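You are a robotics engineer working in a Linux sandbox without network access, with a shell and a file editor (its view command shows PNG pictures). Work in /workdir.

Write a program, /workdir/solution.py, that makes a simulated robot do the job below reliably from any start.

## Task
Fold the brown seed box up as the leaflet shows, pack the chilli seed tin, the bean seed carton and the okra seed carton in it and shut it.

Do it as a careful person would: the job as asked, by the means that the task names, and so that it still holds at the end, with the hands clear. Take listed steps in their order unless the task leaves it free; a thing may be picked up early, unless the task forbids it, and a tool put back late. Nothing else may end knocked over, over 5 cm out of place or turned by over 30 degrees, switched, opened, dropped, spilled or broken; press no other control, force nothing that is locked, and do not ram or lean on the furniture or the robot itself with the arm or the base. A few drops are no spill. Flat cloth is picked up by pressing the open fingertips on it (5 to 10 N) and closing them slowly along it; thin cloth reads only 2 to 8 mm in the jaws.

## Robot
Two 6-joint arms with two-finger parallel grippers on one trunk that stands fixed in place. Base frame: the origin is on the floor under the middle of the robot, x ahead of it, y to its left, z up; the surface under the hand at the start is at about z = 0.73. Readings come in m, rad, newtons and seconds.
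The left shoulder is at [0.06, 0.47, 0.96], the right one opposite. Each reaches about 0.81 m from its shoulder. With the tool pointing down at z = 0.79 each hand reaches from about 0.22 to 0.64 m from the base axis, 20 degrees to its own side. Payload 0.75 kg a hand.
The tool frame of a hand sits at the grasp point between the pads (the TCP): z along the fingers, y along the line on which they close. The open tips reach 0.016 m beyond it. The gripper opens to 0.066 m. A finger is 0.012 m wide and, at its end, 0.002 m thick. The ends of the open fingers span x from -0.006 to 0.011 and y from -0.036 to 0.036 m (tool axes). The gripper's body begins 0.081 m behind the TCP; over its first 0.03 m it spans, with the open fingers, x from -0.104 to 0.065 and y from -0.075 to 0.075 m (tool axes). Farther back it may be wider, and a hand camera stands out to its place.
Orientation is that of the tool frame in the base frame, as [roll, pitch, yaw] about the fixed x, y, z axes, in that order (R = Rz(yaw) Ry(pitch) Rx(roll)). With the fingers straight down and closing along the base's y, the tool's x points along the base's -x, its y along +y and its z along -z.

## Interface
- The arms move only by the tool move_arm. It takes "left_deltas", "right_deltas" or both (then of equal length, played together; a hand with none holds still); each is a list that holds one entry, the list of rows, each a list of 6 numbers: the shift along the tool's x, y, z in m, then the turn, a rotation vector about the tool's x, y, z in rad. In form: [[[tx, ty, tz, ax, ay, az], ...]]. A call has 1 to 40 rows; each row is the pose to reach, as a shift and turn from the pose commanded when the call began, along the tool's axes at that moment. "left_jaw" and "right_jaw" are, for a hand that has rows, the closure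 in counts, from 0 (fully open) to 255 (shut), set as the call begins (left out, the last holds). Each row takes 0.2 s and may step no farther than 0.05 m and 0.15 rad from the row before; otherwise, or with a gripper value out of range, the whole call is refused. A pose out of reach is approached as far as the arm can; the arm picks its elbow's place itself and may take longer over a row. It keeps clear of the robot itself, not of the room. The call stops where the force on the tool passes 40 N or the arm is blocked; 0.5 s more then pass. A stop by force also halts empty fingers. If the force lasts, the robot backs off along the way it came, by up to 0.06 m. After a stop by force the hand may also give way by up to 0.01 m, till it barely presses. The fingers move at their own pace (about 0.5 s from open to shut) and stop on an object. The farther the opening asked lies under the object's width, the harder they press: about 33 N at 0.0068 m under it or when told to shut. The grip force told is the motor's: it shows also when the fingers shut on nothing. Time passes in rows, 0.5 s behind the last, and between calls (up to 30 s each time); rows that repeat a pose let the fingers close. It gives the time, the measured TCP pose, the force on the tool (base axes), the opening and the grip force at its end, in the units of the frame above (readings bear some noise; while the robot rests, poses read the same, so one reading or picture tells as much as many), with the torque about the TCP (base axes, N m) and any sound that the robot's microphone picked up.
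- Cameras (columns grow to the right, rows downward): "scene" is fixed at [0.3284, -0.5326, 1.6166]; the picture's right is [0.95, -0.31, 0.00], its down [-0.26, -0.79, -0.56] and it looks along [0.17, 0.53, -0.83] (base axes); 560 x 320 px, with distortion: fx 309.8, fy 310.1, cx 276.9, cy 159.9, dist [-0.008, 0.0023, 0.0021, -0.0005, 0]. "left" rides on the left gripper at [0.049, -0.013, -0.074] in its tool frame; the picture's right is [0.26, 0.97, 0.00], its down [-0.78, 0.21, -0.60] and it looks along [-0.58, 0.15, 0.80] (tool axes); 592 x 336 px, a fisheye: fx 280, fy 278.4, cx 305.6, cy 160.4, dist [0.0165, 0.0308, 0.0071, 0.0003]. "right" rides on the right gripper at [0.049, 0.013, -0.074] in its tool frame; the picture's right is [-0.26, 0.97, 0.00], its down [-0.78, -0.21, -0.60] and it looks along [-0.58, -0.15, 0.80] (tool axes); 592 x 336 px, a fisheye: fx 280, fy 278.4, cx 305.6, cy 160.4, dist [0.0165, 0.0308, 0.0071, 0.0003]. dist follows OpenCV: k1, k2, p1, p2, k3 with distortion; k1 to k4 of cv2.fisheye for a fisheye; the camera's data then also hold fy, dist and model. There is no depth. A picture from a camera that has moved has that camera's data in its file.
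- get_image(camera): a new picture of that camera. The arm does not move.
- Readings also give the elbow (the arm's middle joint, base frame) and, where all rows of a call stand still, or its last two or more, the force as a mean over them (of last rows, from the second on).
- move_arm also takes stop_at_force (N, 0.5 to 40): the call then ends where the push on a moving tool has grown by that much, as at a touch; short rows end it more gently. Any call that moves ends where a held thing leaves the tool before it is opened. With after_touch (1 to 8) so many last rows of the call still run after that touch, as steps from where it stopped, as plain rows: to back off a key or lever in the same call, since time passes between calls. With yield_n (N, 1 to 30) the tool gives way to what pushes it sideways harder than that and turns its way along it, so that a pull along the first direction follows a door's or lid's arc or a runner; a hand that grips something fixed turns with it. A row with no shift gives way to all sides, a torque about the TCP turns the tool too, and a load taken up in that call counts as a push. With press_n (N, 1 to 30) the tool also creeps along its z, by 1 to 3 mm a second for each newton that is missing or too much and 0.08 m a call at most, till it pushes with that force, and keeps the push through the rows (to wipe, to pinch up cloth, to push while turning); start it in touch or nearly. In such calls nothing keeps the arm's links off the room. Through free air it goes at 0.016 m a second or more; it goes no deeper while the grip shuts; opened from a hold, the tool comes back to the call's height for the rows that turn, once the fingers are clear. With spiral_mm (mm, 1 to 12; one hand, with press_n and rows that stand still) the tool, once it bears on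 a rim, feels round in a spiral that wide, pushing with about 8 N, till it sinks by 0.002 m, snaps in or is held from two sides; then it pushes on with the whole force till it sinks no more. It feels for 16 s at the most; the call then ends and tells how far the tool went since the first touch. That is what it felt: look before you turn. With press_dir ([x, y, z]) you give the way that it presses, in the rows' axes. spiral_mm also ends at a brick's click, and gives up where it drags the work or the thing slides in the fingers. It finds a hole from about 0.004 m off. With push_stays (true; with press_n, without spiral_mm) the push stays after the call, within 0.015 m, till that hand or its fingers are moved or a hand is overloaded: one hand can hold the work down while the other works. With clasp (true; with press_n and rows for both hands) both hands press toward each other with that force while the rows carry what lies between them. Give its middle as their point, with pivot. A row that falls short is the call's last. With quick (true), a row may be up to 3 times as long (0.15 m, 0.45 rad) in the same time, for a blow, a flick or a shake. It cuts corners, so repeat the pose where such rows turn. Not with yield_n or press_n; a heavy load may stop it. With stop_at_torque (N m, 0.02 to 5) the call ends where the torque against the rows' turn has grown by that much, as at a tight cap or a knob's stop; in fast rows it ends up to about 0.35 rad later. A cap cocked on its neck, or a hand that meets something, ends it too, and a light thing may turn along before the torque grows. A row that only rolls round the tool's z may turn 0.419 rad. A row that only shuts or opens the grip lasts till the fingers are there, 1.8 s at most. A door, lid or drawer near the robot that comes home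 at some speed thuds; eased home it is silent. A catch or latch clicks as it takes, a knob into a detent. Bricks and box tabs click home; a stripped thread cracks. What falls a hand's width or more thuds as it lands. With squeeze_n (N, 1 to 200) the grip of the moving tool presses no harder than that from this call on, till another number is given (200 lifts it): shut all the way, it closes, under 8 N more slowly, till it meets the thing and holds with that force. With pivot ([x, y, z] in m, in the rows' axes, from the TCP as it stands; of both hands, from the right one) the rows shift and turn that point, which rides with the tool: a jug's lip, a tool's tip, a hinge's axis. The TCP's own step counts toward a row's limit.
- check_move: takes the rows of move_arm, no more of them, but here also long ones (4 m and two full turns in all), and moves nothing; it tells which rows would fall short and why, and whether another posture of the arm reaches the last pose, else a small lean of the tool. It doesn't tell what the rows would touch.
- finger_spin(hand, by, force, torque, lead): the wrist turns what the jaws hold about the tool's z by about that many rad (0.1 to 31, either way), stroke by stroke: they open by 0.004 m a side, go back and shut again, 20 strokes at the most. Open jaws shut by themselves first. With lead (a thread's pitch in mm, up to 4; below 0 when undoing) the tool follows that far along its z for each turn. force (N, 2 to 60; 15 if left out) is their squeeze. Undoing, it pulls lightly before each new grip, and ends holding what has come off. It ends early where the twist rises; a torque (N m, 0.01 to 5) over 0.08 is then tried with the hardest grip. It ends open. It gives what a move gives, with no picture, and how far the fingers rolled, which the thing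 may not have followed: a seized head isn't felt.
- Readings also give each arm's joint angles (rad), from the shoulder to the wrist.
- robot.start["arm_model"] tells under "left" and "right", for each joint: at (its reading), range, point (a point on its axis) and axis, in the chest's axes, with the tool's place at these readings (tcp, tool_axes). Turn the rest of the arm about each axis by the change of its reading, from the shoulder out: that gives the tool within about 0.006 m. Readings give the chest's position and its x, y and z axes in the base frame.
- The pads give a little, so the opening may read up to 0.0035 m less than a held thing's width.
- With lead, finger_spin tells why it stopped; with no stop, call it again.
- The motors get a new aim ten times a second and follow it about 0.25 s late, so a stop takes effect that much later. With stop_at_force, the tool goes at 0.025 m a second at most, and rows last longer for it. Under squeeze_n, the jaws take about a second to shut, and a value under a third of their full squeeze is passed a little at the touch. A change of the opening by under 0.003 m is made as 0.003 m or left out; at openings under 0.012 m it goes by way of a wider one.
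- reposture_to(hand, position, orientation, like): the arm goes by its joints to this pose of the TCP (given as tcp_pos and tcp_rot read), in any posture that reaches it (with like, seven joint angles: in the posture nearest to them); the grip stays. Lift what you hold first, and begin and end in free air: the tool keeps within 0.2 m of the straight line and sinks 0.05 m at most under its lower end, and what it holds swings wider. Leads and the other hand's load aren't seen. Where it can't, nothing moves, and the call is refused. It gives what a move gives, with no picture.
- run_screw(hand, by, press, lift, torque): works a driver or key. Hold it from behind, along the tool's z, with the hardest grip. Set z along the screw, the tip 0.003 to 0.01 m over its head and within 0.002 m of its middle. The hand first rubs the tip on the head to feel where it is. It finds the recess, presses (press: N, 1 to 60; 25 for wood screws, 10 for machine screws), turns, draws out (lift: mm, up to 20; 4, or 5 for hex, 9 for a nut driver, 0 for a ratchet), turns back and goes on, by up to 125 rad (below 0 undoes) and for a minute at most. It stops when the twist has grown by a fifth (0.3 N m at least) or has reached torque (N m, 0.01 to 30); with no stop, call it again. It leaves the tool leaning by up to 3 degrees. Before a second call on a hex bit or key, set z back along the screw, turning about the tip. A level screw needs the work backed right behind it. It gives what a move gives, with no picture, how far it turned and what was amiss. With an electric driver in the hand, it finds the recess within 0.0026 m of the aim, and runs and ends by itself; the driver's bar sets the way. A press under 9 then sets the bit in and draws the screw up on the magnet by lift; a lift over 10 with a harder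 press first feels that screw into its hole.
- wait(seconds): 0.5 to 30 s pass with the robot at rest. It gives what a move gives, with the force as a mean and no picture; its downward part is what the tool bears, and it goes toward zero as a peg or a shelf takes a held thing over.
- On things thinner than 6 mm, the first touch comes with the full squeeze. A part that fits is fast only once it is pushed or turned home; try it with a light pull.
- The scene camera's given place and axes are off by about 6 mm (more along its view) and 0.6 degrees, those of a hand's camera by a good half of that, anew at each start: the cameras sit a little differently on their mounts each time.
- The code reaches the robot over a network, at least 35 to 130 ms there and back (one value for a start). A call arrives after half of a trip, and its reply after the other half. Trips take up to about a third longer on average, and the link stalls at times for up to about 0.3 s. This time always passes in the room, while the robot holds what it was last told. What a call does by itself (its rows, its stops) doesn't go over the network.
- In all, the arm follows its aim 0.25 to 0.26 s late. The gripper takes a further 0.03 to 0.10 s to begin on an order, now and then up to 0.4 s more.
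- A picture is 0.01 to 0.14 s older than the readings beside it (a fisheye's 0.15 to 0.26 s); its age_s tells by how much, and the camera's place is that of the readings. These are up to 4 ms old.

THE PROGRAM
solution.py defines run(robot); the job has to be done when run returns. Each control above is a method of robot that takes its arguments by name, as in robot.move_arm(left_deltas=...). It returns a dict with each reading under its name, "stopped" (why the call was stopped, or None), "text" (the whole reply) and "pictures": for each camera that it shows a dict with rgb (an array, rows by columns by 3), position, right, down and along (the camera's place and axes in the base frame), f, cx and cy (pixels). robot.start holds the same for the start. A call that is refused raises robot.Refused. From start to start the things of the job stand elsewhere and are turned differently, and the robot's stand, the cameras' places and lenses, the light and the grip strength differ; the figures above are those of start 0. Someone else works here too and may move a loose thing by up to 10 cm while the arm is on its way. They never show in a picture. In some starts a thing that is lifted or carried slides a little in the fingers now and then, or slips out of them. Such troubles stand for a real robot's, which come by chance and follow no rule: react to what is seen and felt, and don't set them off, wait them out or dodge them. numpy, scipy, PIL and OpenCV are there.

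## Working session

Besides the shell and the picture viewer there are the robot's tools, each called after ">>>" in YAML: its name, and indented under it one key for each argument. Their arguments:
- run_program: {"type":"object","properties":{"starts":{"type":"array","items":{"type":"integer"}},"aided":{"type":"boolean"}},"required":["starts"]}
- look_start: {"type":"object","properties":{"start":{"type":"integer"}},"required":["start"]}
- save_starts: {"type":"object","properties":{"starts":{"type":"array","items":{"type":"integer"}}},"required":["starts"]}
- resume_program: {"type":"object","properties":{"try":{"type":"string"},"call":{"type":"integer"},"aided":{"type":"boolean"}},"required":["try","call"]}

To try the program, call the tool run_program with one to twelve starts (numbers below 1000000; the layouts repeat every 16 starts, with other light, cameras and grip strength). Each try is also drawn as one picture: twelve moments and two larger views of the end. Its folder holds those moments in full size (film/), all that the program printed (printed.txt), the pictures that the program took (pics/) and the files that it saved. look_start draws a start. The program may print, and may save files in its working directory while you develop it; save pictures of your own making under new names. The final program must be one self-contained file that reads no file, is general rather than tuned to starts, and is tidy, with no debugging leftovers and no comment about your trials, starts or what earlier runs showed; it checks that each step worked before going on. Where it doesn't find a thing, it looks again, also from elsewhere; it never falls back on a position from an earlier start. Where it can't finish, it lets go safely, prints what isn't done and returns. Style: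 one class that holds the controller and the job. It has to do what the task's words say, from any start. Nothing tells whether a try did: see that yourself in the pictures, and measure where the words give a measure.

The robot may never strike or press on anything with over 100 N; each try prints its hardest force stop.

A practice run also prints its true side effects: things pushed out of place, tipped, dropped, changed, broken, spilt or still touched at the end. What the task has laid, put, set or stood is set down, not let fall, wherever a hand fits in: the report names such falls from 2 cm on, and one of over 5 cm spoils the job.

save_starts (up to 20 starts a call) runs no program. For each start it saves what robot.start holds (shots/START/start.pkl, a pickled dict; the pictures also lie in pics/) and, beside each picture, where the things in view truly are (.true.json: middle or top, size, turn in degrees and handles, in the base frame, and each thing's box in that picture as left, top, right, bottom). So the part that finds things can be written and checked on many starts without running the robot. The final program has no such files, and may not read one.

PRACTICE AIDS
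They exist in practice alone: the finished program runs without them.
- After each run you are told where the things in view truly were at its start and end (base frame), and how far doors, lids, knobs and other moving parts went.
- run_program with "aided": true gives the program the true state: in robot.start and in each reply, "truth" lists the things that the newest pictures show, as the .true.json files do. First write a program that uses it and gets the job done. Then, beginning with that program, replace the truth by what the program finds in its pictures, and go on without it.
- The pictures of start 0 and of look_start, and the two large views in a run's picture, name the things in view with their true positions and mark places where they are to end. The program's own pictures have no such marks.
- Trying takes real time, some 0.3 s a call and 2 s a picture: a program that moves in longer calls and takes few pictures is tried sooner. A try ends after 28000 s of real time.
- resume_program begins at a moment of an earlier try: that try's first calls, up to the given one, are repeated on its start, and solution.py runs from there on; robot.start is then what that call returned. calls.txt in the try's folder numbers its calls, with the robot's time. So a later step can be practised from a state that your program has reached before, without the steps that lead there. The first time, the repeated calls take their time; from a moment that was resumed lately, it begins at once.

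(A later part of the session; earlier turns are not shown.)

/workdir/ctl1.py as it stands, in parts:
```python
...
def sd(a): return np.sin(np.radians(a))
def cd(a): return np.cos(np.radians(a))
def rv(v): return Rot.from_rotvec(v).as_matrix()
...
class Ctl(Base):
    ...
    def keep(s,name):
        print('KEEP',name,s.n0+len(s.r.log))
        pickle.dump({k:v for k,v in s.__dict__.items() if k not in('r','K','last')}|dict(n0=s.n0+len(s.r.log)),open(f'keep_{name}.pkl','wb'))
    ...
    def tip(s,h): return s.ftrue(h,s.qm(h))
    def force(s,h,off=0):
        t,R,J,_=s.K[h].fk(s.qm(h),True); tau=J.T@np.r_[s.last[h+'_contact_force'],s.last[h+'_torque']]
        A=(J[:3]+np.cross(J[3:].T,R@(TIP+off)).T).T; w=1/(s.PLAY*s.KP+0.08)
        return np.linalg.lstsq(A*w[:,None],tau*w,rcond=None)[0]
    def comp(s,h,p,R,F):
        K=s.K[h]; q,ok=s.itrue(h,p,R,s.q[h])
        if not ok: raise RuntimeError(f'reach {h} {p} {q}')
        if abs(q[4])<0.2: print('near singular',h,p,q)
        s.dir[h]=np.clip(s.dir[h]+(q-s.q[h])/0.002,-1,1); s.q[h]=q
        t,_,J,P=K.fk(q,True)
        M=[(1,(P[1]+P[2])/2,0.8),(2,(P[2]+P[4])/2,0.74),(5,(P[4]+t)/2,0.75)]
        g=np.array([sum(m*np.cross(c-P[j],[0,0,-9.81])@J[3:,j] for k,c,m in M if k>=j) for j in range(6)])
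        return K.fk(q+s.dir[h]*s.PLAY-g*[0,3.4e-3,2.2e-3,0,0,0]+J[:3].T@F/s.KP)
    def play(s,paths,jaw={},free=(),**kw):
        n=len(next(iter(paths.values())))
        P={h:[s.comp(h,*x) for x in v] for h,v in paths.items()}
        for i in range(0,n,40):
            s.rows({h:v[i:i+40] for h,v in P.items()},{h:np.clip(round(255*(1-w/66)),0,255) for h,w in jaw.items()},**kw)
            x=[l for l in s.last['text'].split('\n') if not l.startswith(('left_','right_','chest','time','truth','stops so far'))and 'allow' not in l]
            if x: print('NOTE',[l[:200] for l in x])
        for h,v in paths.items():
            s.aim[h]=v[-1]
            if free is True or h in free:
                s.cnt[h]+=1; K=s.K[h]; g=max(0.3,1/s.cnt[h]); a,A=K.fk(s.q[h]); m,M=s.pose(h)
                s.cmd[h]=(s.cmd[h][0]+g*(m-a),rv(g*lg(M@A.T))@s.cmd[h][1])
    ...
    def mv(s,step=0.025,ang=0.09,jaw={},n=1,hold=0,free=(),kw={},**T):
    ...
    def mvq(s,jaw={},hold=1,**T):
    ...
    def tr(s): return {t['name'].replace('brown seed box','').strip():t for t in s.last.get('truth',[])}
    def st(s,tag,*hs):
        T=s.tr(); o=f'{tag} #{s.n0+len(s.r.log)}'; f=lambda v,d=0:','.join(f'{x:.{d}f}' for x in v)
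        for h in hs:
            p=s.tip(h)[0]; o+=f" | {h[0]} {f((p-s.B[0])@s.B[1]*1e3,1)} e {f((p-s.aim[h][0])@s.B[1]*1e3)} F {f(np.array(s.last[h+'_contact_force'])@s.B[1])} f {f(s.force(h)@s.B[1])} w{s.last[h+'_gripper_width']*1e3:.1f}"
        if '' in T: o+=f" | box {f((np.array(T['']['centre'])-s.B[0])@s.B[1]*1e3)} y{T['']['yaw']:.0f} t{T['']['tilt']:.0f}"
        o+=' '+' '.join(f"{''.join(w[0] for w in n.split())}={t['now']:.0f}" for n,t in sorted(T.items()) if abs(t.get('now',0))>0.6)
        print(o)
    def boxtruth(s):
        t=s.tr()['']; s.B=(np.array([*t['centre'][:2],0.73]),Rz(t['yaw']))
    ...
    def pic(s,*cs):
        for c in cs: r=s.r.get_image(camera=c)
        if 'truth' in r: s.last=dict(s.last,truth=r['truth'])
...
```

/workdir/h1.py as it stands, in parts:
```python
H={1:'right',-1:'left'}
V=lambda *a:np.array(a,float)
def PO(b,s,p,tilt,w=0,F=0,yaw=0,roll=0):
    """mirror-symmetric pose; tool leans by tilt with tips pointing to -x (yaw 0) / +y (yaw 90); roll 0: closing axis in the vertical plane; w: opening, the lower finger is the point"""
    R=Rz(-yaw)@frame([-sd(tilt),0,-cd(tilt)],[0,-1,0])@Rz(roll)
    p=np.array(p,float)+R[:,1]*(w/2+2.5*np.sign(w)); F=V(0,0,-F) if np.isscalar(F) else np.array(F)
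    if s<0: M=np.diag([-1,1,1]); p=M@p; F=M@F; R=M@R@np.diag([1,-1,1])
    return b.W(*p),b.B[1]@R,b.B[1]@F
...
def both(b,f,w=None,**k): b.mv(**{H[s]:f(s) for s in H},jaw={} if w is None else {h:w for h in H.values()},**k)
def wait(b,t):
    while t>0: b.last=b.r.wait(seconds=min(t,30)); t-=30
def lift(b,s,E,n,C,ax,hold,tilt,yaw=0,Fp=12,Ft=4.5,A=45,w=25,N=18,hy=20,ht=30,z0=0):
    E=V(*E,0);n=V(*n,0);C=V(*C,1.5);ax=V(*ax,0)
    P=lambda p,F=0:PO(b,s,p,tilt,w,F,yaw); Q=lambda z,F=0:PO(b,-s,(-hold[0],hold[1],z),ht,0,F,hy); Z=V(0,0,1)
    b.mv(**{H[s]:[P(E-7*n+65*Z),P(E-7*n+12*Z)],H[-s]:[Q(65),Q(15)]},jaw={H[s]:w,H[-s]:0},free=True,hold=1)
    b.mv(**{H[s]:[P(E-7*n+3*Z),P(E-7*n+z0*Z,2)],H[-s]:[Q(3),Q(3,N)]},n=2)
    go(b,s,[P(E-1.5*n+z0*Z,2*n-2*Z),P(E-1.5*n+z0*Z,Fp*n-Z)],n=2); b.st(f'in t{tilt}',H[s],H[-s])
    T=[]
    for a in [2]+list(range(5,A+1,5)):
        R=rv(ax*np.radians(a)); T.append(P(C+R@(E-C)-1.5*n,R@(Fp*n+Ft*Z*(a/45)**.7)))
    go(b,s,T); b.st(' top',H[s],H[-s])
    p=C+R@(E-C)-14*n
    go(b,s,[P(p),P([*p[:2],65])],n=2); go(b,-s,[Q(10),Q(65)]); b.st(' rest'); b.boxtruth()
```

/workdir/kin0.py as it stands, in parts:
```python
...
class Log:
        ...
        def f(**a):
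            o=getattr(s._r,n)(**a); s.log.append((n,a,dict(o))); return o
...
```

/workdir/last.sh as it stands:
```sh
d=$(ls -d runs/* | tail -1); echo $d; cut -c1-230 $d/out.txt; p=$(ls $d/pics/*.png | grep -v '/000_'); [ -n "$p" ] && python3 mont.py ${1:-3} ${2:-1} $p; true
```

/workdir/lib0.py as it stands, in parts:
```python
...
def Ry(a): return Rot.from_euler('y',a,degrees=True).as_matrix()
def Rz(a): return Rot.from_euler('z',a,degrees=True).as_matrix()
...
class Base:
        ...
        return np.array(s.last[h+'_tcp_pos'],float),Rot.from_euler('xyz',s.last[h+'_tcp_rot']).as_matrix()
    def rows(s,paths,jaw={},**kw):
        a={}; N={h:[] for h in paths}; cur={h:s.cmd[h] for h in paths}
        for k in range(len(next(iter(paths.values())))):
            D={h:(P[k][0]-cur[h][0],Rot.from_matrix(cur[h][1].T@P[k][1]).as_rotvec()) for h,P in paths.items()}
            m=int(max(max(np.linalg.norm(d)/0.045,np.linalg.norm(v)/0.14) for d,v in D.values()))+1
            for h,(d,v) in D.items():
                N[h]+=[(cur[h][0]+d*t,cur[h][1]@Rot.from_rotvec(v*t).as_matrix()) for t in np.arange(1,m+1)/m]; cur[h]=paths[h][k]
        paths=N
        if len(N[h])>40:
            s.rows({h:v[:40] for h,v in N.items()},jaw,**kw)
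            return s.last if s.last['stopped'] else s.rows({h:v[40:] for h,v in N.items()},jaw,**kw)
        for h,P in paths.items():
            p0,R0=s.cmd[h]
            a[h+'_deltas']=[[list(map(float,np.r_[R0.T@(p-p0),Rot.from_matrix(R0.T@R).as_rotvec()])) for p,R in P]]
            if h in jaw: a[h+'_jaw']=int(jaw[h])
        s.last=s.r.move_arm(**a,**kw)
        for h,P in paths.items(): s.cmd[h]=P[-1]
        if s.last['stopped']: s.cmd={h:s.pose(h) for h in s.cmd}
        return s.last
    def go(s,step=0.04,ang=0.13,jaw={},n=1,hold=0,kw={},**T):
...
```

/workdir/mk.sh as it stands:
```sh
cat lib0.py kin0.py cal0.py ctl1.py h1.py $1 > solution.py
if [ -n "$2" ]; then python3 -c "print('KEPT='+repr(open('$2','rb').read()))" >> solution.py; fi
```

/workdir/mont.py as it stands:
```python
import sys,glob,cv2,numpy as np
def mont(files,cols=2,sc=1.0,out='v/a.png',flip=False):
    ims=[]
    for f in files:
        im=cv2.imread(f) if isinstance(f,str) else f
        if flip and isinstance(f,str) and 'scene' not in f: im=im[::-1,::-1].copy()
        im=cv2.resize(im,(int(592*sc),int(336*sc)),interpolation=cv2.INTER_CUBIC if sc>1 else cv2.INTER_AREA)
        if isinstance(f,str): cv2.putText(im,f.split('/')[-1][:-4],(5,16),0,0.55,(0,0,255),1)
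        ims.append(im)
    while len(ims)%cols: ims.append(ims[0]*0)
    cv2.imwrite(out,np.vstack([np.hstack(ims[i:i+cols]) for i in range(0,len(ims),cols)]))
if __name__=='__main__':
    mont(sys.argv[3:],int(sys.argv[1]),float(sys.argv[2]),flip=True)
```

View /workdir/v/a.png

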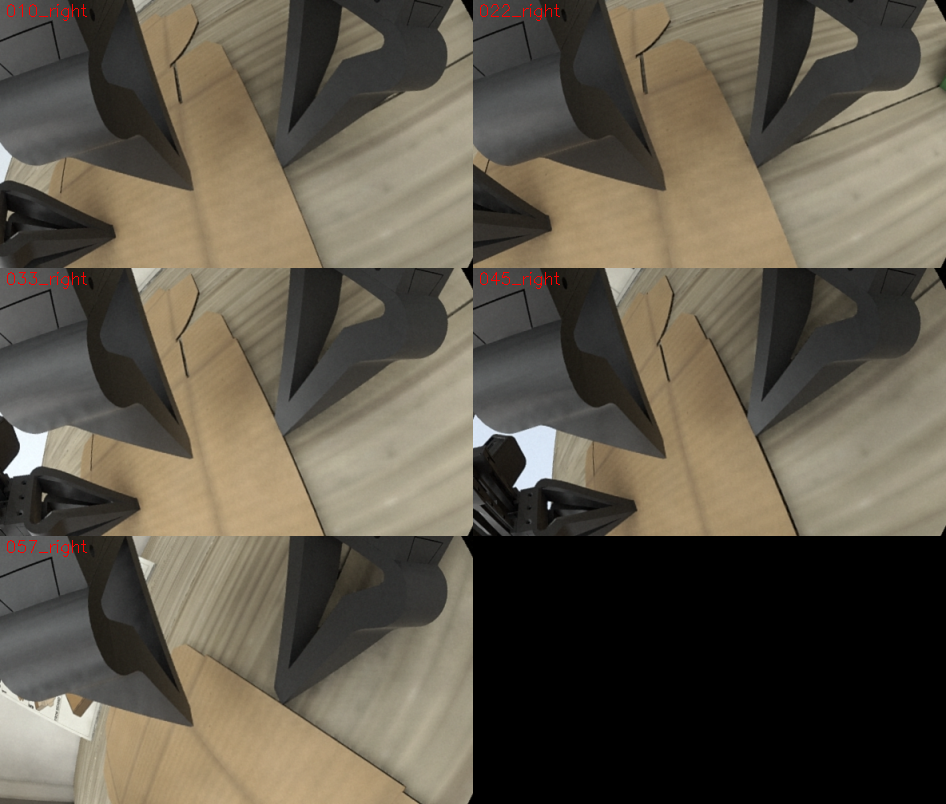

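```bash
cd /workdir && python3 - <<'E'
s=open('lib0.py').read()
s=s.replace("def rows(s,paths,jaw={},**kw):","def rows(s,paths,jaw={},vmax=0.045,**kw):").replace("np.linalg.norm(d)/0.045","np.linalg.norm(d)/vmax")
open('lib0.py','w').write(s)
s=open('h1.py').read()
s=s.replace("for a in [2]+list(range(5,A+1,5)):","for a in [1,2,3]+list(range(5,A+1,5)):")
s=s.replace("go(b,s,T); b.st(' top',H[s],H[-s])","go(b,s,T[:5],kw=dict(vmax=.003)); b.st(' 10',H[s]); go(b,s,T[5:],kw=dict(vmax=.004)); b.st(' top',H[s],H[-s])")
open('h1.py','w').write(s)
s=open('ctl1.py').read()
s=s.replace(" f {f(s.force(h)@s.B[1])}","")
open('ctl1.py','w').write(s)
E
cat > e6.py <<'E'
def exp(b):
    b.boxtruth()
    b.mvq(**{H[s]:PO(b,s,(120,0,100),35)[:2] for s in H})
    lift(b,1,(138.7,0),(-1,0),(91.5,0),(0,-1),(30,0),30,yaw=0,Fp=10,Ft=3)
    lift(b,-1,(138.7,0),(-1,0),(91.5,0),(0,-1),(30,0),20,yaw=0,Fp=10,Ft=3)
    lift(b,1,(126.3,200),(-1,0),(87,0),(0,-1),(30,200),30,yaw=0,hy=40,ht=45,Fp=10,Ft=3)
    lift(b,-1,(126.3,200),(-1,0),(87,0),(0,-1),(30,200),25,yaw=35,hy=40,ht=45,Fp=10,Ft=3)
    lift(b,1,(73,284),(-.96,-.28),(0,252.5),(1,0),(0,235),40,yaw=40,hy=45,ht=48,Fp=14,Ft=5,N=25)
    lift(b,-1,(88.2,-155),(-1,0),(0,-85),(-1,0),(0,-55),30,yaw=0,Fp=8,Ft=2,N=25,A=40)
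    b.pic('left','right')
    b.keep('b')
E
sh mk.sh e6.py
```

```text
(no output)
```

>>> run_program:
  starts: [14]
  aided: true

```text
start 14: the program ran to its end; ended at 90 s after 45 calls; force stops 0; side effects: none; picture: runs/015_start14/film.png
truly, at the start (base frame, m): brown seed box middle [0.358, -0.017, 0.731], turned -88.0 degrees; chilli seed tin middle [0.395, 0.308, 0.74], turned -80.0 degrees; brown seed box inside top [0.359, -0.017, 0.733], turned -88.0 degrees; bean seed carton middle [0.352, -0.334, 0.74], turned -68.0 degrees; okra seed carton middle [0.45, -0.311, 0.74], turned -93.0 degrees; brown seed box left front ear middle [0.257, 0.096, 0.731], turned to -0.0 degrees (shut 90.0, open 0.0); brown seed box front wall middle [0.262, -0.02, 0.731], turned to -0.0 degrees (shut 90.0, open 0.0); brown seed box left side middle [0.354, 0.099, 0.731], turned to 0.0 degrees (shut 90.0, open 0.0); brown seed box wall top middle [0.234, -0.021, 0.731], turned to -0.0 degrees (shut 90.0, open 0.0); brown seed box inner wall middle [0.208, -0.021, 0.731], turned to -0.0 degrees (shut 90.0, open 0.0); brown seed box left back ear middle [0.449, 0.101, 0.731], turned to 0.0 degrees (shut 90.0, open 0.0); brown seed box right side middle [0.361, -0.133, 0.731], turned to 0.0 degrees (shut 90.0, open 0.0); brown seed box back wall middle [0.453, -0.014, 0.731], turned to -0.0 degrees (shut 90.0, open 0.0); brown seed box right front ear middle [0.264, -0.135, 0.731], turned to -0.0 degrees (shut 90.0, open 0.0); brown seed box right back ear middle [0.456, -0.13, 0.731], turned to 0.0 degrees (shut 90.0, open 0.0); brown seed box left lid wing middle [0.544, 0.093, 0.731], turned to 0.0 degrees (shut 90.0, open 0.0)
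truly, at the end (base frame, m): brown seed box middle [0.359, -0.024, 0.732], turned -88.0 degrees; chilli seed tin middle [0.395, 0.308, 0.74], turned -80.0 degrees; bean seed carton middle [0.352, -0.334, 0.74], turned -68.0 degrees; okra seed carton middle [0.45, -0.311, 0.74], turned -93.0 degrees; brown seed box front wall middle [0.263, -0.027, 0.732], turned to 0.2 degrees (shut 90.0, open 0.0); brown seed box wall top middle [0.236, -0.027, 0.732], turned to 0.0 degrees (shut 90.0, open 0.0); brown seed box left front ear middle [0.258, 0.089, 0.732], turned to 0.5 degrees (shut 90.0, open 0.0); brown seed box inner wall middle [0.209, -0.028, 0.732], turned to 0.0 degrees (shut 90.0, open 0.0); brown seed box right front ear middle [0.265, -0.142, 0.732], turned to 0.2 degrees (shut 90.0, open 0.0); brown seed box right side middle [0.363, -0.139, 0.732], turned to 0.0 degrees (shut 90.0, open 0.0); brown seed box left side middle [0.356, 0.092, 0.732], turned to 0.1 degrees (shut 90.0, open 0.0); brown seed box back wall middle [0.455, -0.021, 0.732], turned to -0.2 degrees (shut 90.0, open 0.0); brown seed box right back ear middle [0.458, -0.136, 0.732], turned to 0.2 degrees (shut 90.0, open 0.0); brown seed box left back ear middle [0.451, 0.095, 0.732], turned to 0.2 degrees (shut 90.0, open 0.0); brown seed box lid middle [0.545, -0.018, 0.732], turned to 0.2 degrees (shut 90.0, open 0.0); brown seed box right lid wing middle [0.552, -0.123, 0.732], turned to 0.8 degrees (shut 90.0, open 0.0)
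truly, parts that move: brown seed box left front ear turns from 90 (shut) to 0 (open) degrees: -0 at the start, -0 to 0.5 on the way, 0.5 at the end; brown seed box front wall turns from 90 (shut) to 0 (open) degrees: -0 at the start, -0 to 0.3 on the way, 0.2 at the end; brown seed box left side turns from 90 (shut) to 0 (open) degrees: 0 at the start, 0 to 4.8 on the way, 0.1 at the end; brown seed box wall top turns from 90 (shut) to 0 (open) degrees: -0 at the start, -0 to -0 on the way, 0 at the end; brown seed box inner wall turns from 90 (shut) to 0 (open) degrees: -0 at the start, -0 to -0 on the way, 0 at the end; brown seed box left back ear turns from 90 (shut) to 0 (open) degrees: 0 at the start, 0 to 0.2 on the way, 0.2 at the end; brown seed box right side turns from 90 (shut) to 0 (open) degrees: 0 at the start, 0 to 8.8 on the way, 0 at the end; brown seed box back wall turns from 90 (shut) to 0 (open) degrees: -0 at the start, -0.3 to 0.2 on the way, -0.2 at the end
```

```bash
cd /workdir && sh last.sh 2 0.8
```

```text
runs/015_start14
in t30 #4 | r 126.5,0.3,6.8 e -1,0,-1 F 14,-8,6 w26.5 | l 28.7,-2.8,2.1 e -1,-3,-1 F 2,2,20 w0.0 | box -1,-1,1 y-88 t0 
 10 #5 | r 125.6,0.3,14.2 e -1,0,-2 F 5,9,-12 w26.7 | box -1,-1,1 y-88 t0 rs=9
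 top #6 | r 107.7,-5.4,42.1 e -7,-5,1 F 2,-2,-8 w25.0 | l 28.2,-3.1,2.3 e -2,-3,-1 F 2,2,20 w0.0 | box -1,-1,1 y-88 t0 
 rest #8 | box -1,-1,2 y-88 t0 
in t20 #11 | l -124.5,-0.7,4.8 e 2,-1,-0 F -19,-10,8 w26.5 | r -27.9,-1.5,2.7 e 2,-1,-0 F 2,-1,19 w0.0 | box 1,-1,1 y-88 t0 
 10 #12 | l -123.3,0.1,8.9 e 2,0,-4 F -5,4,-11 w26.9 | box 2,-1,1 y-88 t0 ls=5
 top #13 | l -106.0,-3.0,38.5 e 7,-3,-0 F -1,-0,-7 w25.0 | r -26.8,-1.3,2.5 e 3,-1,-0 F 2,0,20 w0.0 | box 2,-1,1 y-88 t0 
 rest #15 | box 3,-1,2 y-88 t0 
in t30 #18 | r 114.0,199.1,7.4 e -1,-1,-0 F 19,-19,6 w26.2 | l 26.5,196.9,1.9 e -4,-3,-1 F -0,1,20 w0.0 | box -2,-3,2 y-88 t0 
 10 #19 | r 113.0,199.5,12.5 e -1,-0,-2 F -2,26,-9 w26.0 | box -2,-3,2 y-88 t0 rlw=6
 top #20 | r 88.9,189.7,33.4 e -15,-10,-2 F 2,-5,-5 w25.0 | l 26.2,196.7,1.9 e -4,-3,-1 F 3,5,19 w0.0 | box -2,-3,2 y-88 t0 
 rest #22 | box -2,-3,2 y-88 t0 
in t25 #25 | l -117.2,207.7,5.8 e -1,-0,-1 F -15,-8,5 w26.5 | r -27.0,197.3,2.9 e 3,-3,-0 F 2,-0,21 w0.0 | box 1,-1,2 y-88 t0 
 10 #26 | l -116.9,208.2,7.6 e -1,0,-6 F -11,1,-8 w26.0 | box 1,-1,2 y-88 t0 llw=3
 top #27 | l -92.0,195.4,29.4 e 14,-12,-5 F -1,-1,-7 w25.0 | r -26.7,197.6,2.9 e 3,-2,-0 F 0,1,22 w0.0 | box 1,-1,2 y-88 t0 
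 rest #29 | box 1,-1,2 y-88 t0 
near singular left [ 0.5869 -0.0098  0.7783] [0.717  1.0002 1.0828 0.1201 0.1922 1.5091]
near singular left [ 0.5869 -0.0098  0.7617] [0.7171 1.0358 1.0722 0.128  0.1672 1.5011]
near singular left [ 0.5869 -0.0098  0.745 ] [0.7172 1.0732 1.0575 0.1372 0.1446 1.4918]
near singular left [ 0.5869 -0.0098  0.745 ] [0.7172 1.0732 1.0575 0.1372 0.1446 1.4918]
near singular left [ 0.5869 -0.0098  0.739 ] [0.7173 1.0871 1.0512 0.1409 0.137  1.4881]
near singular left [ 0.5869 -0.0098  0.733 ] [0.7173 1.1013 1.0443 0.1447 0.1297 1.4842]
near singular left [ 0.5869 -0.0098  0.733 ] [0.7173 1.1013 1.0443 0.1447 0.1297 1.4842]
near singular left [ 0.5869 -0.0098  0.733 ] [0.7173 1.1013 1.0443 0.1447 0.1297 1.4842]
in t40 #32 | r 28.1,266.7,11.8 e -38,-25,2 F 3,-4,3 w25.0 | l -2.5,231.0,1.3 e -3,-4,-2 F 3,5,26 w0.0 | box 0,0,2 y-88 t0 rlw=1
 10 #33 | r 25.9,264.1,16.3 e -40,-27,1 F -16,24,-9 w25.0 | box 0,0,2 y-88 t0 rlw=1
 top #34 | r 25.5,253.2,32.2 e -40,-30,-0 F -14,23,-8 w25.0 | l -2.6,230.9,1.2 e -3,-4,-2 F 3,6,25 w0.0 | box 0,0,2 y-88 t0 rlw=1
near singular left [ 0.5869 -0.0098  0.74  ] [0.7173 1.0848 1.0523 0.1402 0.1382 1.4887]
near singular left [ 0.5869 -0.0098  0.7583] [0.7171 1.0431 1.0696 0.1297 0.1625 1.4993]
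near singular left [ 0.5869 -0.0098  0.7767] [0.717  1.0037 1.0819 0.1208 0.1896 1.5083]
 rest #36 | box 4,8,2 y-88 t0 l=1 rlw=1
near singular left [ 0.5628 -0.0058  0.7955] [0.7293 0.8993 1.2145 0.2284 0.183  1.3724]
near singular left [ 0.5388 -0.0017  0.7959] [0.7429 0.8395 1.324  0.366  0.1587 1.2063]
near singular left [0.5147 0.0023 0.7964] [0.7579 0.785  1.422  0.515  0.1442 1.0289]
near singular left [0.4907 0.0063 0.7969] [0.7743 0.7347 1.5109 0.6602 0.1378 0.8559]
near singular left [0.4667 0.0104 0.7973] [0.7923 0.6877 1.5923 0.7874 0.1374 0.7017]
near singular left [0.4426 0.0144 0.7978] [0.812  0.6435 1.6674 0.8891 0.1412 0.5742]
near singular left [0.4186 0.0184 0.7983] [0.8335 0.6017 1.7368 0.9636 0.1476 0.4751]
near singular left [0.3945 0.0225 0.7987] [0.8571 0.5621 1.8012 1.0134 0.1554 0.4024]
near singular left [0.3705 0.0265 0.7992] [0.8829 0.5244 1.861  1.0423 0.1638 0.3526]
near singular left [0.3465 0.0305 0.7997] [0.911  0.4885 1.9164 1.0538 0.1725 0.3221]
near singular left [0.3224 0.0346 0.8002] [0.9417 0.4545 1.9677 1.0513 0.1813 0.308 ]
near singular left [0.2984 0.0386 0.8006] [0.975  0.4222 2.0149 1.0375 0.1901 0.3079]
near singular left [0.2743 0.0426 0.8011] [1.0111 0.3917 2.058  1.0145 0.1991 0.3197]
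near singular left [0.2022 0.0548 0.7848] [1.1373 0.3625 2.1676 1.0954 0.1957 0.2181]
near singular left [0.2022 0.0548 0.7672] [ 1.1375  0.4152  2.1683  1.3262  0.174  -0.0175]
near singular left [0.2022 0.0548 0.7495] [ 1.1377  0.4695  2.1652  1.5851  0.1651 -0.281 ]
near singular left [0.2022 0.0548 0.7495] [ 1.1377  0.4695  2.1652  1.5851  0.1651 -0.281 ]
near singular right [ 0.305  -0.0239  0.745 ] [1.0448 0.6258 1.8644 0.5344 0.1886 0.7225]
near singular right [ 0.305  -0.0239  0.745 ] [1.0448 0.6258 1.8644 0.5344 0.1886 0.7225]
NOTE ["left hand out of reach, approached as far as the arm can: row 17 (row 17: the arm would meet the robot's body; short by 0.011 m and 0.017 rad)"]
near singular left [0.2022 0.0548 0.745 ] [ 1.1378  0.4835  2.1639  1.6515  0.165  -0.3486]
near singular left [0.2022 0.0548 0.7405] [ 1.1379  0.4977  2.1623  1.717   0.1657 -0.4152]
near singular left [0.2022 0.0548 0.739 ] [ 1.1379  0.5024  2.1617  1.7385  0.1661 -0.4371]
near singular left [0.2022 0.0548 0.7375] [ 1.1379  0.5072  2.161   1.7598  0.1666 -0.4588]
near singular right [ 0.305  -0.0239  0.739 ] [1.0447 0.6413 1.8625 0.5783 0.1776 0.6777]
near singular right [ 0.305  -0.0239  0.733 ] [1.0445 0.6571 1.8602 0.627  0.1672 0.6282]
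near singular right [ 0.305  -0.0239  0.733 ] [1.0445 0.6571 1.8602 0.627  0.1672 0.6282]
near singular right [ 0.305  -0.0239  0.733 ] [1.0445 0.6571 1.8602 0.627  0.1672 0.6282]
near singular left [0.2023 0.052  0.7375] [ 1.1409  0.5113  2.151   1.7322  0.1645 -0.428 ]
near singular left [0.2024 0.0493 0.7375] [ 1.1439  0.5154  2.1408  1.704   0.1626 -0.3966]
near singular left [0.2024 0.0493 0.7375] [ 1.1439  0.5154  2.1408  1.704   0.1626 -0.3966]
near singular left [0.2024 0.0493 0.7375] [ 1.1439  0.5154  2.1408  1.704   0.1626 -0.3966]
NOTE ["left hand out of reach, approached as far as the arm can: row 4 (row 4: the arm would meet the robot's body; short by 0.007 m and 0.017 rad)"]
in t30 #39 | l -77.1,-155.5,34.6 e -0,-1,27 F -8,-2,4 w25.2 | r 15.7,-68.3,2.6 e 16,-13,-0 F -4,4,10 w0.0 | box 0,0,2 y-88 t0 
near singular left [0.2024 0.0493 0.7387] [ 1.1439  0.5116  2.1413  1.6866  0.1624 -0.3788]
near singular left [0.2024 0.0493 0.7399] [ 1.1439  0.5078  2.1418  1.6689  0.1622 -0.3609]
near singular left [0.2024 0.0493 0.7412] [ 1.1438  0.504   2.1422  1.651   0.1621 -0.3427]
near singular left [0.2026 0.0493 0.7436] [ 1.1434  0.4965  2.143   1.6146  0.1623 -0.306 ]
near singular left [0.2032 0.0493 0.7497] [ 1.1415  0.4782  2.1439  1.5215  0.1642 -0.213 ]
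 10 #40 | l -74.4,-155.1,51.5 e 2,-1,32 F 9,3,-9 w25.0 | box 1,-0,2 y-88 t0 
near singular left [0.2044 0.0493 0.7557] [ 1.1382  0.4607  2.1435  1.4283  0.1685 -0.1211]
near singular left [0.2061 0.0494 0.7615] [ 1.1334  0.4442  2.142   1.3387  0.1753 -0.0338]
near singular left [0.2083 0.0495 0.7672] [1.1273 0.4287 2.1392 1.2553 0.1842 0.0461]
near singular left [0.211  0.0496 0.7727] [1.1199 0.4146 2.1353 1.1799 0.1951 0.1169]
 top #41 | l -73.6,-135.1,84.3 e 3,5,31 F 0,-2,-7 w25.0 | r 16.1,-68.8,2.7 e 16,-14,-0 F -5,5,11 w0.0 | box 1,-1,2 y-88 t0 
near singular right [ 0.305  -0.0239  0.74  ] [1.0447 0.6387 1.8629 0.5706 0.1794 0.6855]
 rest #43 | box 2,-1,2 y-88 t0 
KEEP b 45
```

```bash
cd /workdir && python3 - <<'E'
s=open('ctl1.py').read()
s=s.replace("        if abs(q[4])<0.2: print('near singular',h,p,q)\n","        s.sing=min(getattr(s,'sing',9),abs(q[4]))\n")
s=s.replace("        for h,v in paths.items():\n            s.aim","        if s.sing<0.15: print('sing',round(s.sing,2))\n        s.sing=9\n        for h,v in paths.items():\n            s.aim")
open('ctl1.py','w').write(s)
E
cat > e6.py <<'E'
def exp(b):
    b.boxtruth()
    b.mvq(**{H[s]:PO(b,s,(120,0,100),35)[:2] for s in H})
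    done=set()
    for s,tilt,w,Fp in ((1,30,40,10),(1,30,40,18),(1,50,40,10),(-1,15,40,18),(-1,42,40,18),(-1,55,50,12)):
        if s in done: continue
        Q=lambda z,F=0:PO(b,-s,(-10,0,z),30,0,F,10)
        go(b,-s,[Q(65),Q(15)],0,free=True,hold=1); go(b,-s,[Q(3),Q(3,22)],n=2)
        P=lambda x,z,F=0:PO(b,s,(x,0,z),tilt,w,F); x=138.7+2.5*cd(tilt); h=H[s]
        go(b,s,[P(x+6,60),P(x+6,12)],w,free=True,hold=1); b.boxtruth()
        print('tilt',tilt,Fp)
        go(b,s,[P(x+6,3),P(x+6,0,2),P(x,0,(-2,0,-2)),P(x,0,(-Fp,0,-1))],n=2)
        for a in (2,5,9,13,17,21,25,30,35,40,45,50):
            go(b,s,P(x-47*(1-cd(a)),47*sd(a),Ry(-a)@V(-Fp,0,3*(a/45)**.7)),n=3); p,R=b.tip(h); o=V(0,-s*b.last[h+'_gripper_width']/2,0); p=(p+R@o-b.B[0])@b.B[1]*1e3*[s,1,1]
            A=b.tr()[h+' side']['now']
            print('   ',a,A,(Ry(A)@(p-[91.5,0,1.5])).round(1),(np.array(b.last[h+'_contact_force'])@b.B[1]*[s,1,1]).round(),b.last[h+'_gripper_width'])
            if A<a-20 or(A<1 and a>8): break
        go(b,s,P(x+8,60)); go(b,-s,Q(65)); b.st('rest')
        if b.tr()[h+' side']['now']>2: done.add(s)
E
sh mk.sh e6.py
```

```text
(no output)
```

>>> run_program:
  starts: [14]
  aided: true

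```text
start 14: the program ran to its end; ended at 65 s after 43 calls; force stops 2, the hardest at 40 N; side effects: none; picture: runs/016_start14/film.png
truly, at the start (base frame, m): brown seed box middle [0.358, -0.017, 0.731], turned -88.0 degrees; chilli seed tin middle [0.395, 0.308, 0.74], turned -80.0 degrees; brown seed box inside top [0.359, -0.017, 0.733], turned -88.0 degrees; bean seed carton middle [0.352, -0.334, 0.74], turned -68.0 degrees; okra seed carton middle [0.45, -0.311, 0.74], turned -93.0 degrees; brown seed box left front ear middle [0.257, 0.096, 0.731], turned to -0.0 degrees (shut 90.0, open 0.0); brown seed box front wall middle [0.262, -0.02, 0.731], turned to -0.0 degrees (shut 90.0, open 0.0); brown seed box left side middle [0.354, 0.099, 0.731], turned to 0.0 degrees (shut 90.0, open 0.0); brown seed box wall top middle [0.234, -0.021, 0.731], turned to -0.0 degrees (shut 90.0, open 0.0); brown seed box inner wall middle [0.208, -0.021, 0.731], turned to -0.0 degrees (shut 90.0, open 0.0); brown seed box left back ear middle [0.449, 0.101, 0.731], turned to 0.0 degrees (shut 90.0, open 0.0); brown seed box right side middle [0.361, -0.133, 0.731], turned to 0.0 degrees (shut 90.0, open 0.0); brown seed box back wall middle [0.453, -0.014, 0.731], turned to -0.0 degrees (shut 90.0, open 0.0); brown seed box right front ear middle [0.264, -0.135, 0.731], turned to -0.0 degrees (shut 90.0, open 0.0); brown seed box right back ear middle [0.456, -0.13, 0.731], turned to 0.0 degrees (shut 90.0, open 0.0); brown seed box left lid wing middle [0.544, 0.093, 0.731], turned to 0.0 degrees (shut 90.0, open 0.0)
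truly, at the end (base frame, m): brown seed box middle [0.341, -0.022, 0.732], turned -88.0 degrees; chilli seed tin middle [0.395, 0.308, 0.74], turned -80.0 degrees; brown seed box inside top [0.343, -0.022, 0.733], turned -88.0 degrees; bean seed carton middle [0.352, -0.334, 0.74], turned -68.0 degrees; okra seed carton middle [0.45, -0.311, 0.74], turned -93.0 degrees; brown seed box left side middle [0.337, 0.094, 0.732], turned to 0.0 degrees (shut 90.0, open 0.0); brown seed box back wall middle [0.437, -0.018, 0.732], turned to -0.0 degrees (shut 90.0, open 0.0); brown seed box front wall middle [0.246, -0.026, 0.732], turned to 0.0 degrees (shut 90.0, open 0.0); brown seed box left back ear middle [0.432, 0.097, 0.732], turned to 0.0 degrees (shut 90.0, open 0.0); brown seed box right side middle [0.346, -0.137, 0.735], turned to 7.8 degrees (shut 90.0, open 0.0); brown seed box left front ear middle [0.24, 0.09, 0.732], turned to 0.0 degrees (shut 90.0, open 0.0); brown seed box wall top middle [0.218, -0.027, 0.732], turned to -0.0 degrees (shut 90.0, open 0.0); brown seed box right back ear middle [0.441, -0.134, 0.735], turned to 0.0 degrees (shut 90.0, open 0.0); brown seed box inner wall middle [0.191, -0.028, 0.732], turned to -0.0 degrees (shut 90.0, open 0.0); brown seed box right front ear middle [0.248, -0.141, 0.735], turned to -0.0 degrees (shut 90.0, open 0.0); brown seed box lid middle [0.528, -0.015, 0.732], turned to -0.0 degrees (shut 90.0, open 0.0)
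truly, parts that move: brown seed box left front ear turns from 90 (shut) to 0 (open) degrees: -0 at the start, -0 to -0 on the way, 0 at the end; brown seed box front wall turns from 90 (shut) to 0 (open) degrees: -0 at the start, -0 to -0 on the way, 0 at the end; brown seed box left side turns from 90 (shut) to 0 (open) degrees: 0 at the start, 0 to 0 on the way, 0 at the end; brown seed box wall top turns from 90 (shut) to 0 (open) degrees: -0 at the start, -0 to -0 on the way, -0 at the end; brown seed box inner wall turns from 90 (shut) to 0 (open) degrees: -0 at the start, -0 to -0 on the way, -0 at the end; brown seed box left back ear turns from 90 (shut) to 0 (open) degrees: 0 at the start, 0 to 0 on the way, 0 at the end; brown seed box right side turns from 90 (shut) to 0 (open) degrees: 0 at the start, 0 to 28.3 on the way, 7.8 at the end; brown seed box back wall turns from 90 (shut) to 0 (open) degrees: -0 at the start, -0 to -0 on the way, -0 at the end
```

```bash
cd /workdir && sh last.sh 2 0.8
```

```text
runs/016_start14
tilt 30 10
    2 0.2 [46.5  0.1  0.4] [10.  2. -9.] 0.0416
    5 1.7 [46.5  0.2  0.3] [  8.   6. -12.] 0.042
    9 6.6 [46.3  0.4  0.3] [  6.   8. -10.] 0.0418
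    13 11.2 [46.4  0.4  0.5] [ 10.   1. -11.] 0.0414
    17 13.6 [46.3  0.3  0.7] [  9.   1. -11.] 0.0414
    21 17.8 [45.9  0.4  0.8] [  8.   3. -10.] 0.0414
    25 21.0 [46.2  0.   1.5] [  8.  -0. -11.] 0.0409
    30 28.3 [46.3  0.3  1.6] [  7.   2. -10.] 0.0409
    35 7.8 [33.6 -4.7 26.1] [ 2. -2. -8.] 0.0399
rest #16 | box -8,-6,2 y-89 t0 rs=8
NOTE ['right hand out of reach, approached as far as the arm can: row 6 (row 6: the arm would meet the other arm; short by 0.007 m and 0.017 rad)', 'stopped in row 7 (right hand): the force on the tool passed its limit at 40 N (th
NOTE ['stopped in row 4 (right hand): the force on the tool passed its limit at 40 N (the readings are from after the stop) (hand on the other arm); the commanded pose is now the measured one']
tilt 15 18
    2 0.0 [14.8  5.7 22.2] [-3.  2. -6.] 0.0399
    5 0.0 [13.5  6.6 25.3] [-4.  4. -8.] 0.0399
    9 0.0 [13.2  5.8 27.5] [-5.  6. -8.] 0.0399
rest #25 | box 0,0,2 y-89 t0 rs=8
tilt 42 18
    2 0.0 [18.5 -8.9 21.9] [-1.  1. -9.] 0.0399
    5 0.0 [17.8 -8.  25.8] [ -6.   8. -10.] 0.0399
    9 0.0 [18.7 -9.7 26.7] [-5.  8. -9.] 0.0399
rest #34 | box 4,-5,2 y-88 t0 rs=8
tilt 55 12
    2 -0.0 [30.2 -5.  16.3] [-1.  2. -9.] 0.05
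    5 0.0 [29.  -4.4 19.8] [ -4.   7. -12.] 0.05
    9 0.0 [29.4 -5.5 21.6] [ -5.   7. -12.] 0.05
rest #43 | box 7,-6,2 y-88 t0 rs=8
```

```bash
cd /workdir && python3 - <<'E'
s=open('h1.py').read()
i=s.index('def lift(')
s=s[:i]+'''def lift(b,s,name,E,n,C,ax,hold,tilt,yaw=0,Fp=12,Ft=3,A=36,w=30,N=22,hy=0,ht=30,vm=.002,F0=None,dn=2):
    E=V(*E,0);n=V(*n,0);C=V(*C,0);ax=V(*ax,0); h=H[s]; F0=F0 or Fp
    P=lambda p,F=0:PO(b,s,p-n*(2.5*cd(tilt)+4.9*abs(n@V(sd(yaw),cd(yaw),0))),tilt,w,F,yaw); Q=lambda z,F=0:PO(b,-s,(-hold[0],hold[1],z),ht,0,F,hy); Z=V(0,0,1)
    def pr():
        p,R=b.tip(h); p=(p+R@V(0,-s*b.last[h+'_gripper_width']/2,0)-b.B[0])@b.B[1]*1e3*[s,1,1]; a=b.tr()[name]['now']
        p=rv(-ax*np.radians(a))@(p-C-1.5*Z)+C+1.5*Z-E
        print(f'{a:.0f}deg r{p@n:.1f} z{p[2]:.1f}',(np.array(b.last[h+'_contact_force'])@b.B[1]*[s,1,1]).round(),end=' | ')
    b.mv(**{H[s]:[P(E-5*n+65*Z),P(E-5*n+12*Z)],H[-s]:[Q(65),Q(15)]},jaw={H[s]:w,H[-s]:0},free=True,hold=1)
    if name not in b.tr(): b.pic(h)
    b.mv(**{H[s]:[P(E-5*n+3*Z),P(E-5*n,dn)],H[-s]:[Q(3),Q(3,N)]},n=2); print(name,tilt,yaw,F0,Fp,vm,end=': '); pr()
    go(b,s,[P(E,2*n-dn*Z),P(E,F0*n-dn*Z)],n=3); pr()
    T=[]
    for a in [1,2]+list(range(4,A+1,2)):
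        R=rv(ax*np.radians(a)); T.append(P(C+R@(E-C),R@((F0+(Fp-F0)*min(1,a/24))*n+Ft*Z*(a/36)**.7)))
    go(b,s,T[:7],kw=dict(vmax=vm)); pr(); go(b,s,T[7:13],kw=dict(vmax=vm)); pr(); go(b,s,T[13:],kw=dict(vmax=vm)); pr()
    p=C+R@(E-C)
    b.mv(**{h:[P(p),P(p-14*n),P(V(*p[:2],65)-14*n)],H[-s]:[Q(3,N),Q(3),Q(8),Q(65)]},n=2); b.st('\\n   rest'); b.boxtruth()
    return b.tr()[name]['now']>2
'''
open('h1.py','w').write(s)
E
cat > e6.py <<'E'
def exp(b):
    b.boxtruth()
    b.mvq(**{H[s]:PO(b,s,(120,0,100),35)[:2] for s in H})
    for s,L in ((1,(30,40,50)),(-1,(12,22,50))):
        for t in L:
            if lift(b,s,H[s]+' side',(138.7,0),(-1,0),(91.5,0),(0,-1),(10 if t>20 else -20,0),t,F0=10,Fp=18): break
    for s,L in ((1,((20,0),(45,0),(45,30))),(-1,((35,30),(35,0),(50,0)))):
        for t,y in L:
            if lift(b,s,H[s]+' lid wing',(126.3,185),(-1,0),(87,0),(0,-1),(10,185),t,yaw=y,hy=10,ht=40,F0=10,Fp=18): break
E
sh mk.sh e6.py
```

```text
(no output)
```

>>> run_program:
  starts: [14]
  aided: true

```text
start 14: the program ran to its end; ended at 107 s after 43 calls; force stops 0; side effects: none; picture: runs/017_start14/film.png
truly, at the start (base frame, m): brown seed box middle [0.358, -0.017, 0.731], turned -88.0 degrees; chilli seed tin middle [0.395, 0.308, 0.74], turned -80.0 degrees; brown seed box inside top [0.359, -0.017, 0.733], turned -88.0 degrees; bean seed carton middle [0.352, -0.334, 0.74], turned -68.0 degrees; okra seed carton middle [0.45, -0.311, 0.74], turned -93.0 degrees; brown seed box left front ear middle [0.257, 0.096, 0.731], turned to -0.0 degrees (shut 90.0, open 0.0); brown seed box front wall middle [0.262, -0.02, 0.731], turned to -0.0 degrees (shut 90.0, open 0.0); brown seed box left side middle [0.354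, 0.099, 0.731], turned to 0.0 degrees (shut 90.0, open 0.0); brown seed box wall top middle [0.234, -0.021, 0.731], turned to -0.0 degrees (shut 90.0, open 0.0); brown seed box inner wall middle [0.208, -0.021, 0.731], turned to -0.0 degrees (shut 90.0, open 0.0); brown seed box left back ear middle [0.449, 0.101, 0.731], turned to 0.0 degrees (shut 90.0, open 0.0); brown seed box right side middle [0.361, -0.133, 0.731], turned to 0.0 degrees (shut 90.0, open 0.0); brown seed box back wall middle [0.453, -0.014, 0.731], turned to -0.0 degrees (shut 90.0, open 0.0); brown seed box right front ear middle [0.264, -0.135, 0.731], turned to -0.0 degrees (shut 90.0, open 0.0); brown seed box right back ear middle [0.456, -0.13, 0.731], turned to 0.0 degrees (shut 90.0, open 0.0); brown seed box left lid wing middle [0.544, 0.093, 0.731], turned to 0.0 degrees (shut 90.0, open 0.0)
truly, at the end (base frame, m): brown seed box middle [0.361, -0.019, 0.732], turned -89.0 degrees; chilli seed tin middle [0.395, 0.308, 0.74], turned -80.0 degrees; brown seed box inside top [0.363, -0.019, 0.733], turned -89.0 degrees; bean seed carton middle [0.352, -0.334, 0.74], turned -68.0 degrees; okra seed carton middle [0.45, -0.311, 0.74], turned -93.0 degrees; brown seed box lid middle [0.548, -0.015, 0.732], turned to 0.0 degrees (shut 90.0, open 0.0); brown seed box left lid wing middle [0.548, 0.09, 0.732], turned to 0.5 degrees (shut 90.0, open 0.0); brown seed box lid flap middle [0.633, -0.013, 0.732], turned to 0.0 degrees (shut 90.0, open 0.0); brown seed box back wall middle [0.457, -0.017, 0.732], turned to -0.0 degrees (shut 90.0, open 0.0); brown seed box right lid wing middle [0.553, -0.12, 0.733], turned to 3.6 degrees (shut 90.0, open 0.0); brown seed box left back ear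 middle [0.454, 0.098, 0.734], turned to 0.0 degrees (shut 90.0, open 0.0); brown seed box right back ear middle [0.459, -0.132, 0.737], turned to 0.0 degrees (shut 90.0, open 0.0); brown seed box left side middle [0.359, 0.096, 0.734], turned to 5.7 degrees (shut 90.0, open 0.0); brown seed box right side middle [0.364, -0.134, 0.737], turned to 13.1 degrees (shut 90.0, open 0.0); box leaflet middle [0.82, -0.029, 0.867], turned -93.0 degrees; brown seed box front wall middle [0.266, -0.022, 0.732], turned to 0.0 degrees (shut 90.0, open 0.0)
truly, parts that move: brown seed box left front ear turns from 90 (shut) to 0 (open) degrees: -0 at the start, -0 to -0 on the way, 0 at the end; brown seed box front wall turns from 90 (shut) to 0 (open) degrees: -0 at the start, -0 to -0 on the way, 0 at the end; brown seed box left side turns from 90 (shut) to 0 (open) degrees: 0 at the start, 0 to 20.3 on the way, 5.7 at the end; brown seed box wall top turns from 90 (shut) to 0 (open) degrees: -0 at the start, -0 to -0 on the way, -0 at the end; brown seed box inner wall turns from 90 (shut) to 0 (open) degrees: -0 at the start, -0 to -0 on the way, -0 at the end; brown seed box left back ear turns from 90 (shut) to 0 (open) degrees: 0 at the start, 0 to 0 on the way, 0 at the end; brown seed box right side turns from 90 (shut) to 0 (open) degrees: 0 at the start, 0 to 36.1 on the way, 13.1 at the end; brown seed box back wall turns from 90 (shut) to 0 (open) degrees: -0 at the start, -0 to -0 on the way, -0 at the end
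```

```bash
cd /workdir && sh last.sh 2 0.8
```

```text
runs/017_start14
right side 30 0 10 18 0.002: 0deg r-5.2 z0.7 [ 5. -4.  6.] | 0deg r0.2 z0.3 [15. -9.  6.] | 10deg r1.4 z2.0 [ 13.   3. -10.] | 25deg r1.6 z2.8 [15.  0. -6.] | 36deg r1.3 z2.9 [13.  0. -5.] | 
   rest #8 | box 0,0,2 y-88 t0 rs=13
left side 12 0 10 18 0.002: 0deg r-8.8 z-0.5 [ 5. -4. 11.] | 0deg r0.8 z-0.1 [19. -7. 11.] | 3deg r2.1 z0.1 [ 10.   5. -10.] | 10deg r2.4 z0.6 [14.  4. -8.] | 20deg r2.4 z1.0 [21. -1. -6.] | 
   rest #15 | box 1,2,2 y-89 t0 ls=6 rs=13
NOTE ['left hand out of reach, approached as far as the arm can: row 4 (row 4: joint 2 at its end (1 is at the shoulder); short by 0.01 m and 0.017 rad)']
right lid wing 20 0 10 18 0.002: 0deg r-5.6 z0.3 [ 3. -7.  4.] | 0deg r1.0 z0.5 [15. -8.  4.] | 5deg r3.0 z1.6 [10.  7. -9.] | 11deg r3.8 z2.3 [15.  4. -6.] | 20deg r4.1 z2.9 [15.  3. -7.] | 
   rest #22 | box -2,0,2 y-89 t0 ls=6 rlw=4 rs=13
left lid wing 35 30 10 18 0.002: 0deg r-7.8 z5.6 [ 2. -3.  4.] | 0deg r14.1 z6.2 [  6. -10.   4.] | 0deg r23.7 z17.6 [-6. 11. -8.] | 0deg r29.4 z20.7 [-5.  8. -9.] | 0deg r28.8 z19.7 [-0.  0. -7.] | 
   rest #29 | box 1,-0,2 y-89 t0 ls=6 rlw=4 rs=13
left lid wing 35 0 10 18 0.002: 0deg r-5.0 z2.8 [ 4. -8.  6.] | 0deg r1.1 z1.0 [ 17. -16.   5.] | 7deg r2.0 z2.8 [  8.  10. -10.] | 12deg r2.3 z3.2 [10. 13. -8.] | 15deg r2.7 z3.4 [ 9. 17. -9.] | 
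   rest #36 | box 1,1,2 y-89 t0 ls=6 rlw=4 rs=13
left lid wing 50 0 10 18 0.002: 0deg r-5.7 z1.3 [  5. -14.   7.] | 0deg r0.9 z1.4 [ 16. -14.   7.] | 7deg r1.5 z3.0 [ 9.  8. -8.] | 0deg r29.4 z14.6 [-3. 10. -8.] | 0deg r30.2 z17.2 [ 1. -2. -7.] | 
   rest #43 | box 1,-0,2 y-89 t0 ls=6 rlw=4 rs=13
```

```bash
cd /workdir && python3 - <<'E'
s=open('h1.py').read()
s=s.replace("def PO(b,s,p,tilt,w=0,F=0,yaw=0,roll=0):","def PO(b,s,p,tilt,w=0,F=0,yaw=0,roll=0,lean=0):").replace("@Rz(roll)","@Ry(-lean)@Rz(roll)")
open('h1.py','w').write(s)
E
cat > e7.py <<'E'
def exp(b):
    b.boxtruth()
    both(b,lambda s:PO(b,s,(100,100,110),30),0); both(b,lambda s:PO(b,s,(100,0,100),30),0,free=True,hold=1)
    for s,Ts in ((1,(0,10,20,30,60,120)),(-1,(30,30))):
        h=H[s]; Q=lambda z,F=0:PO(b,-s,(0,0,z),40,0,F,10); P=lambda x,z,F=0,t=35:PO(b,s,(x,0,z),t,20,F)
        b.mv(**{h:[P(150,75),P(146,12)],H[-s]:[Q(75),Q(15)]},jaw={h:20,H[-s]:0},free=True,hold=1)
        b.mv(**{h:[P(146,3),P(146,0,1)],H[-s]:[Q(3),Q(3,16)]},n=2); b.pic(h)
        A=lambda a,r=36:P(91.5+r*cd(a)+4*sd(a),r*sd(a),Ry(-a)@V(0,0,6*(a/90)**.7))
        go(b,s,[P(136,0),P(135,5),A(20,42),A(35,40),A(50,38)],n=2); b.st('50',h)
        arc=[A(a) for a in range(55,136,10)]
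        for T in Ts:
            go(b,s,arc,hold=1); b.st('in',h)
            if T: wait(b,T); b.st(f' {T}s',h)
            go(b,s,arc[::-1]+[P(140,25)],hold=1); b.st('  rest')
        b.mv(**{h:[P(140,25),P(140,40),P(140,75)],H[-s]:[Q(3),Q(8),Q(75)]},n=2); b.st('rest'); b.boxtruth()
    wait(b,30); b.pic('left','right'); b.st('end')
    b.keep('b')
E
sh mk.sh e7.py
```

```text
(no output)
```

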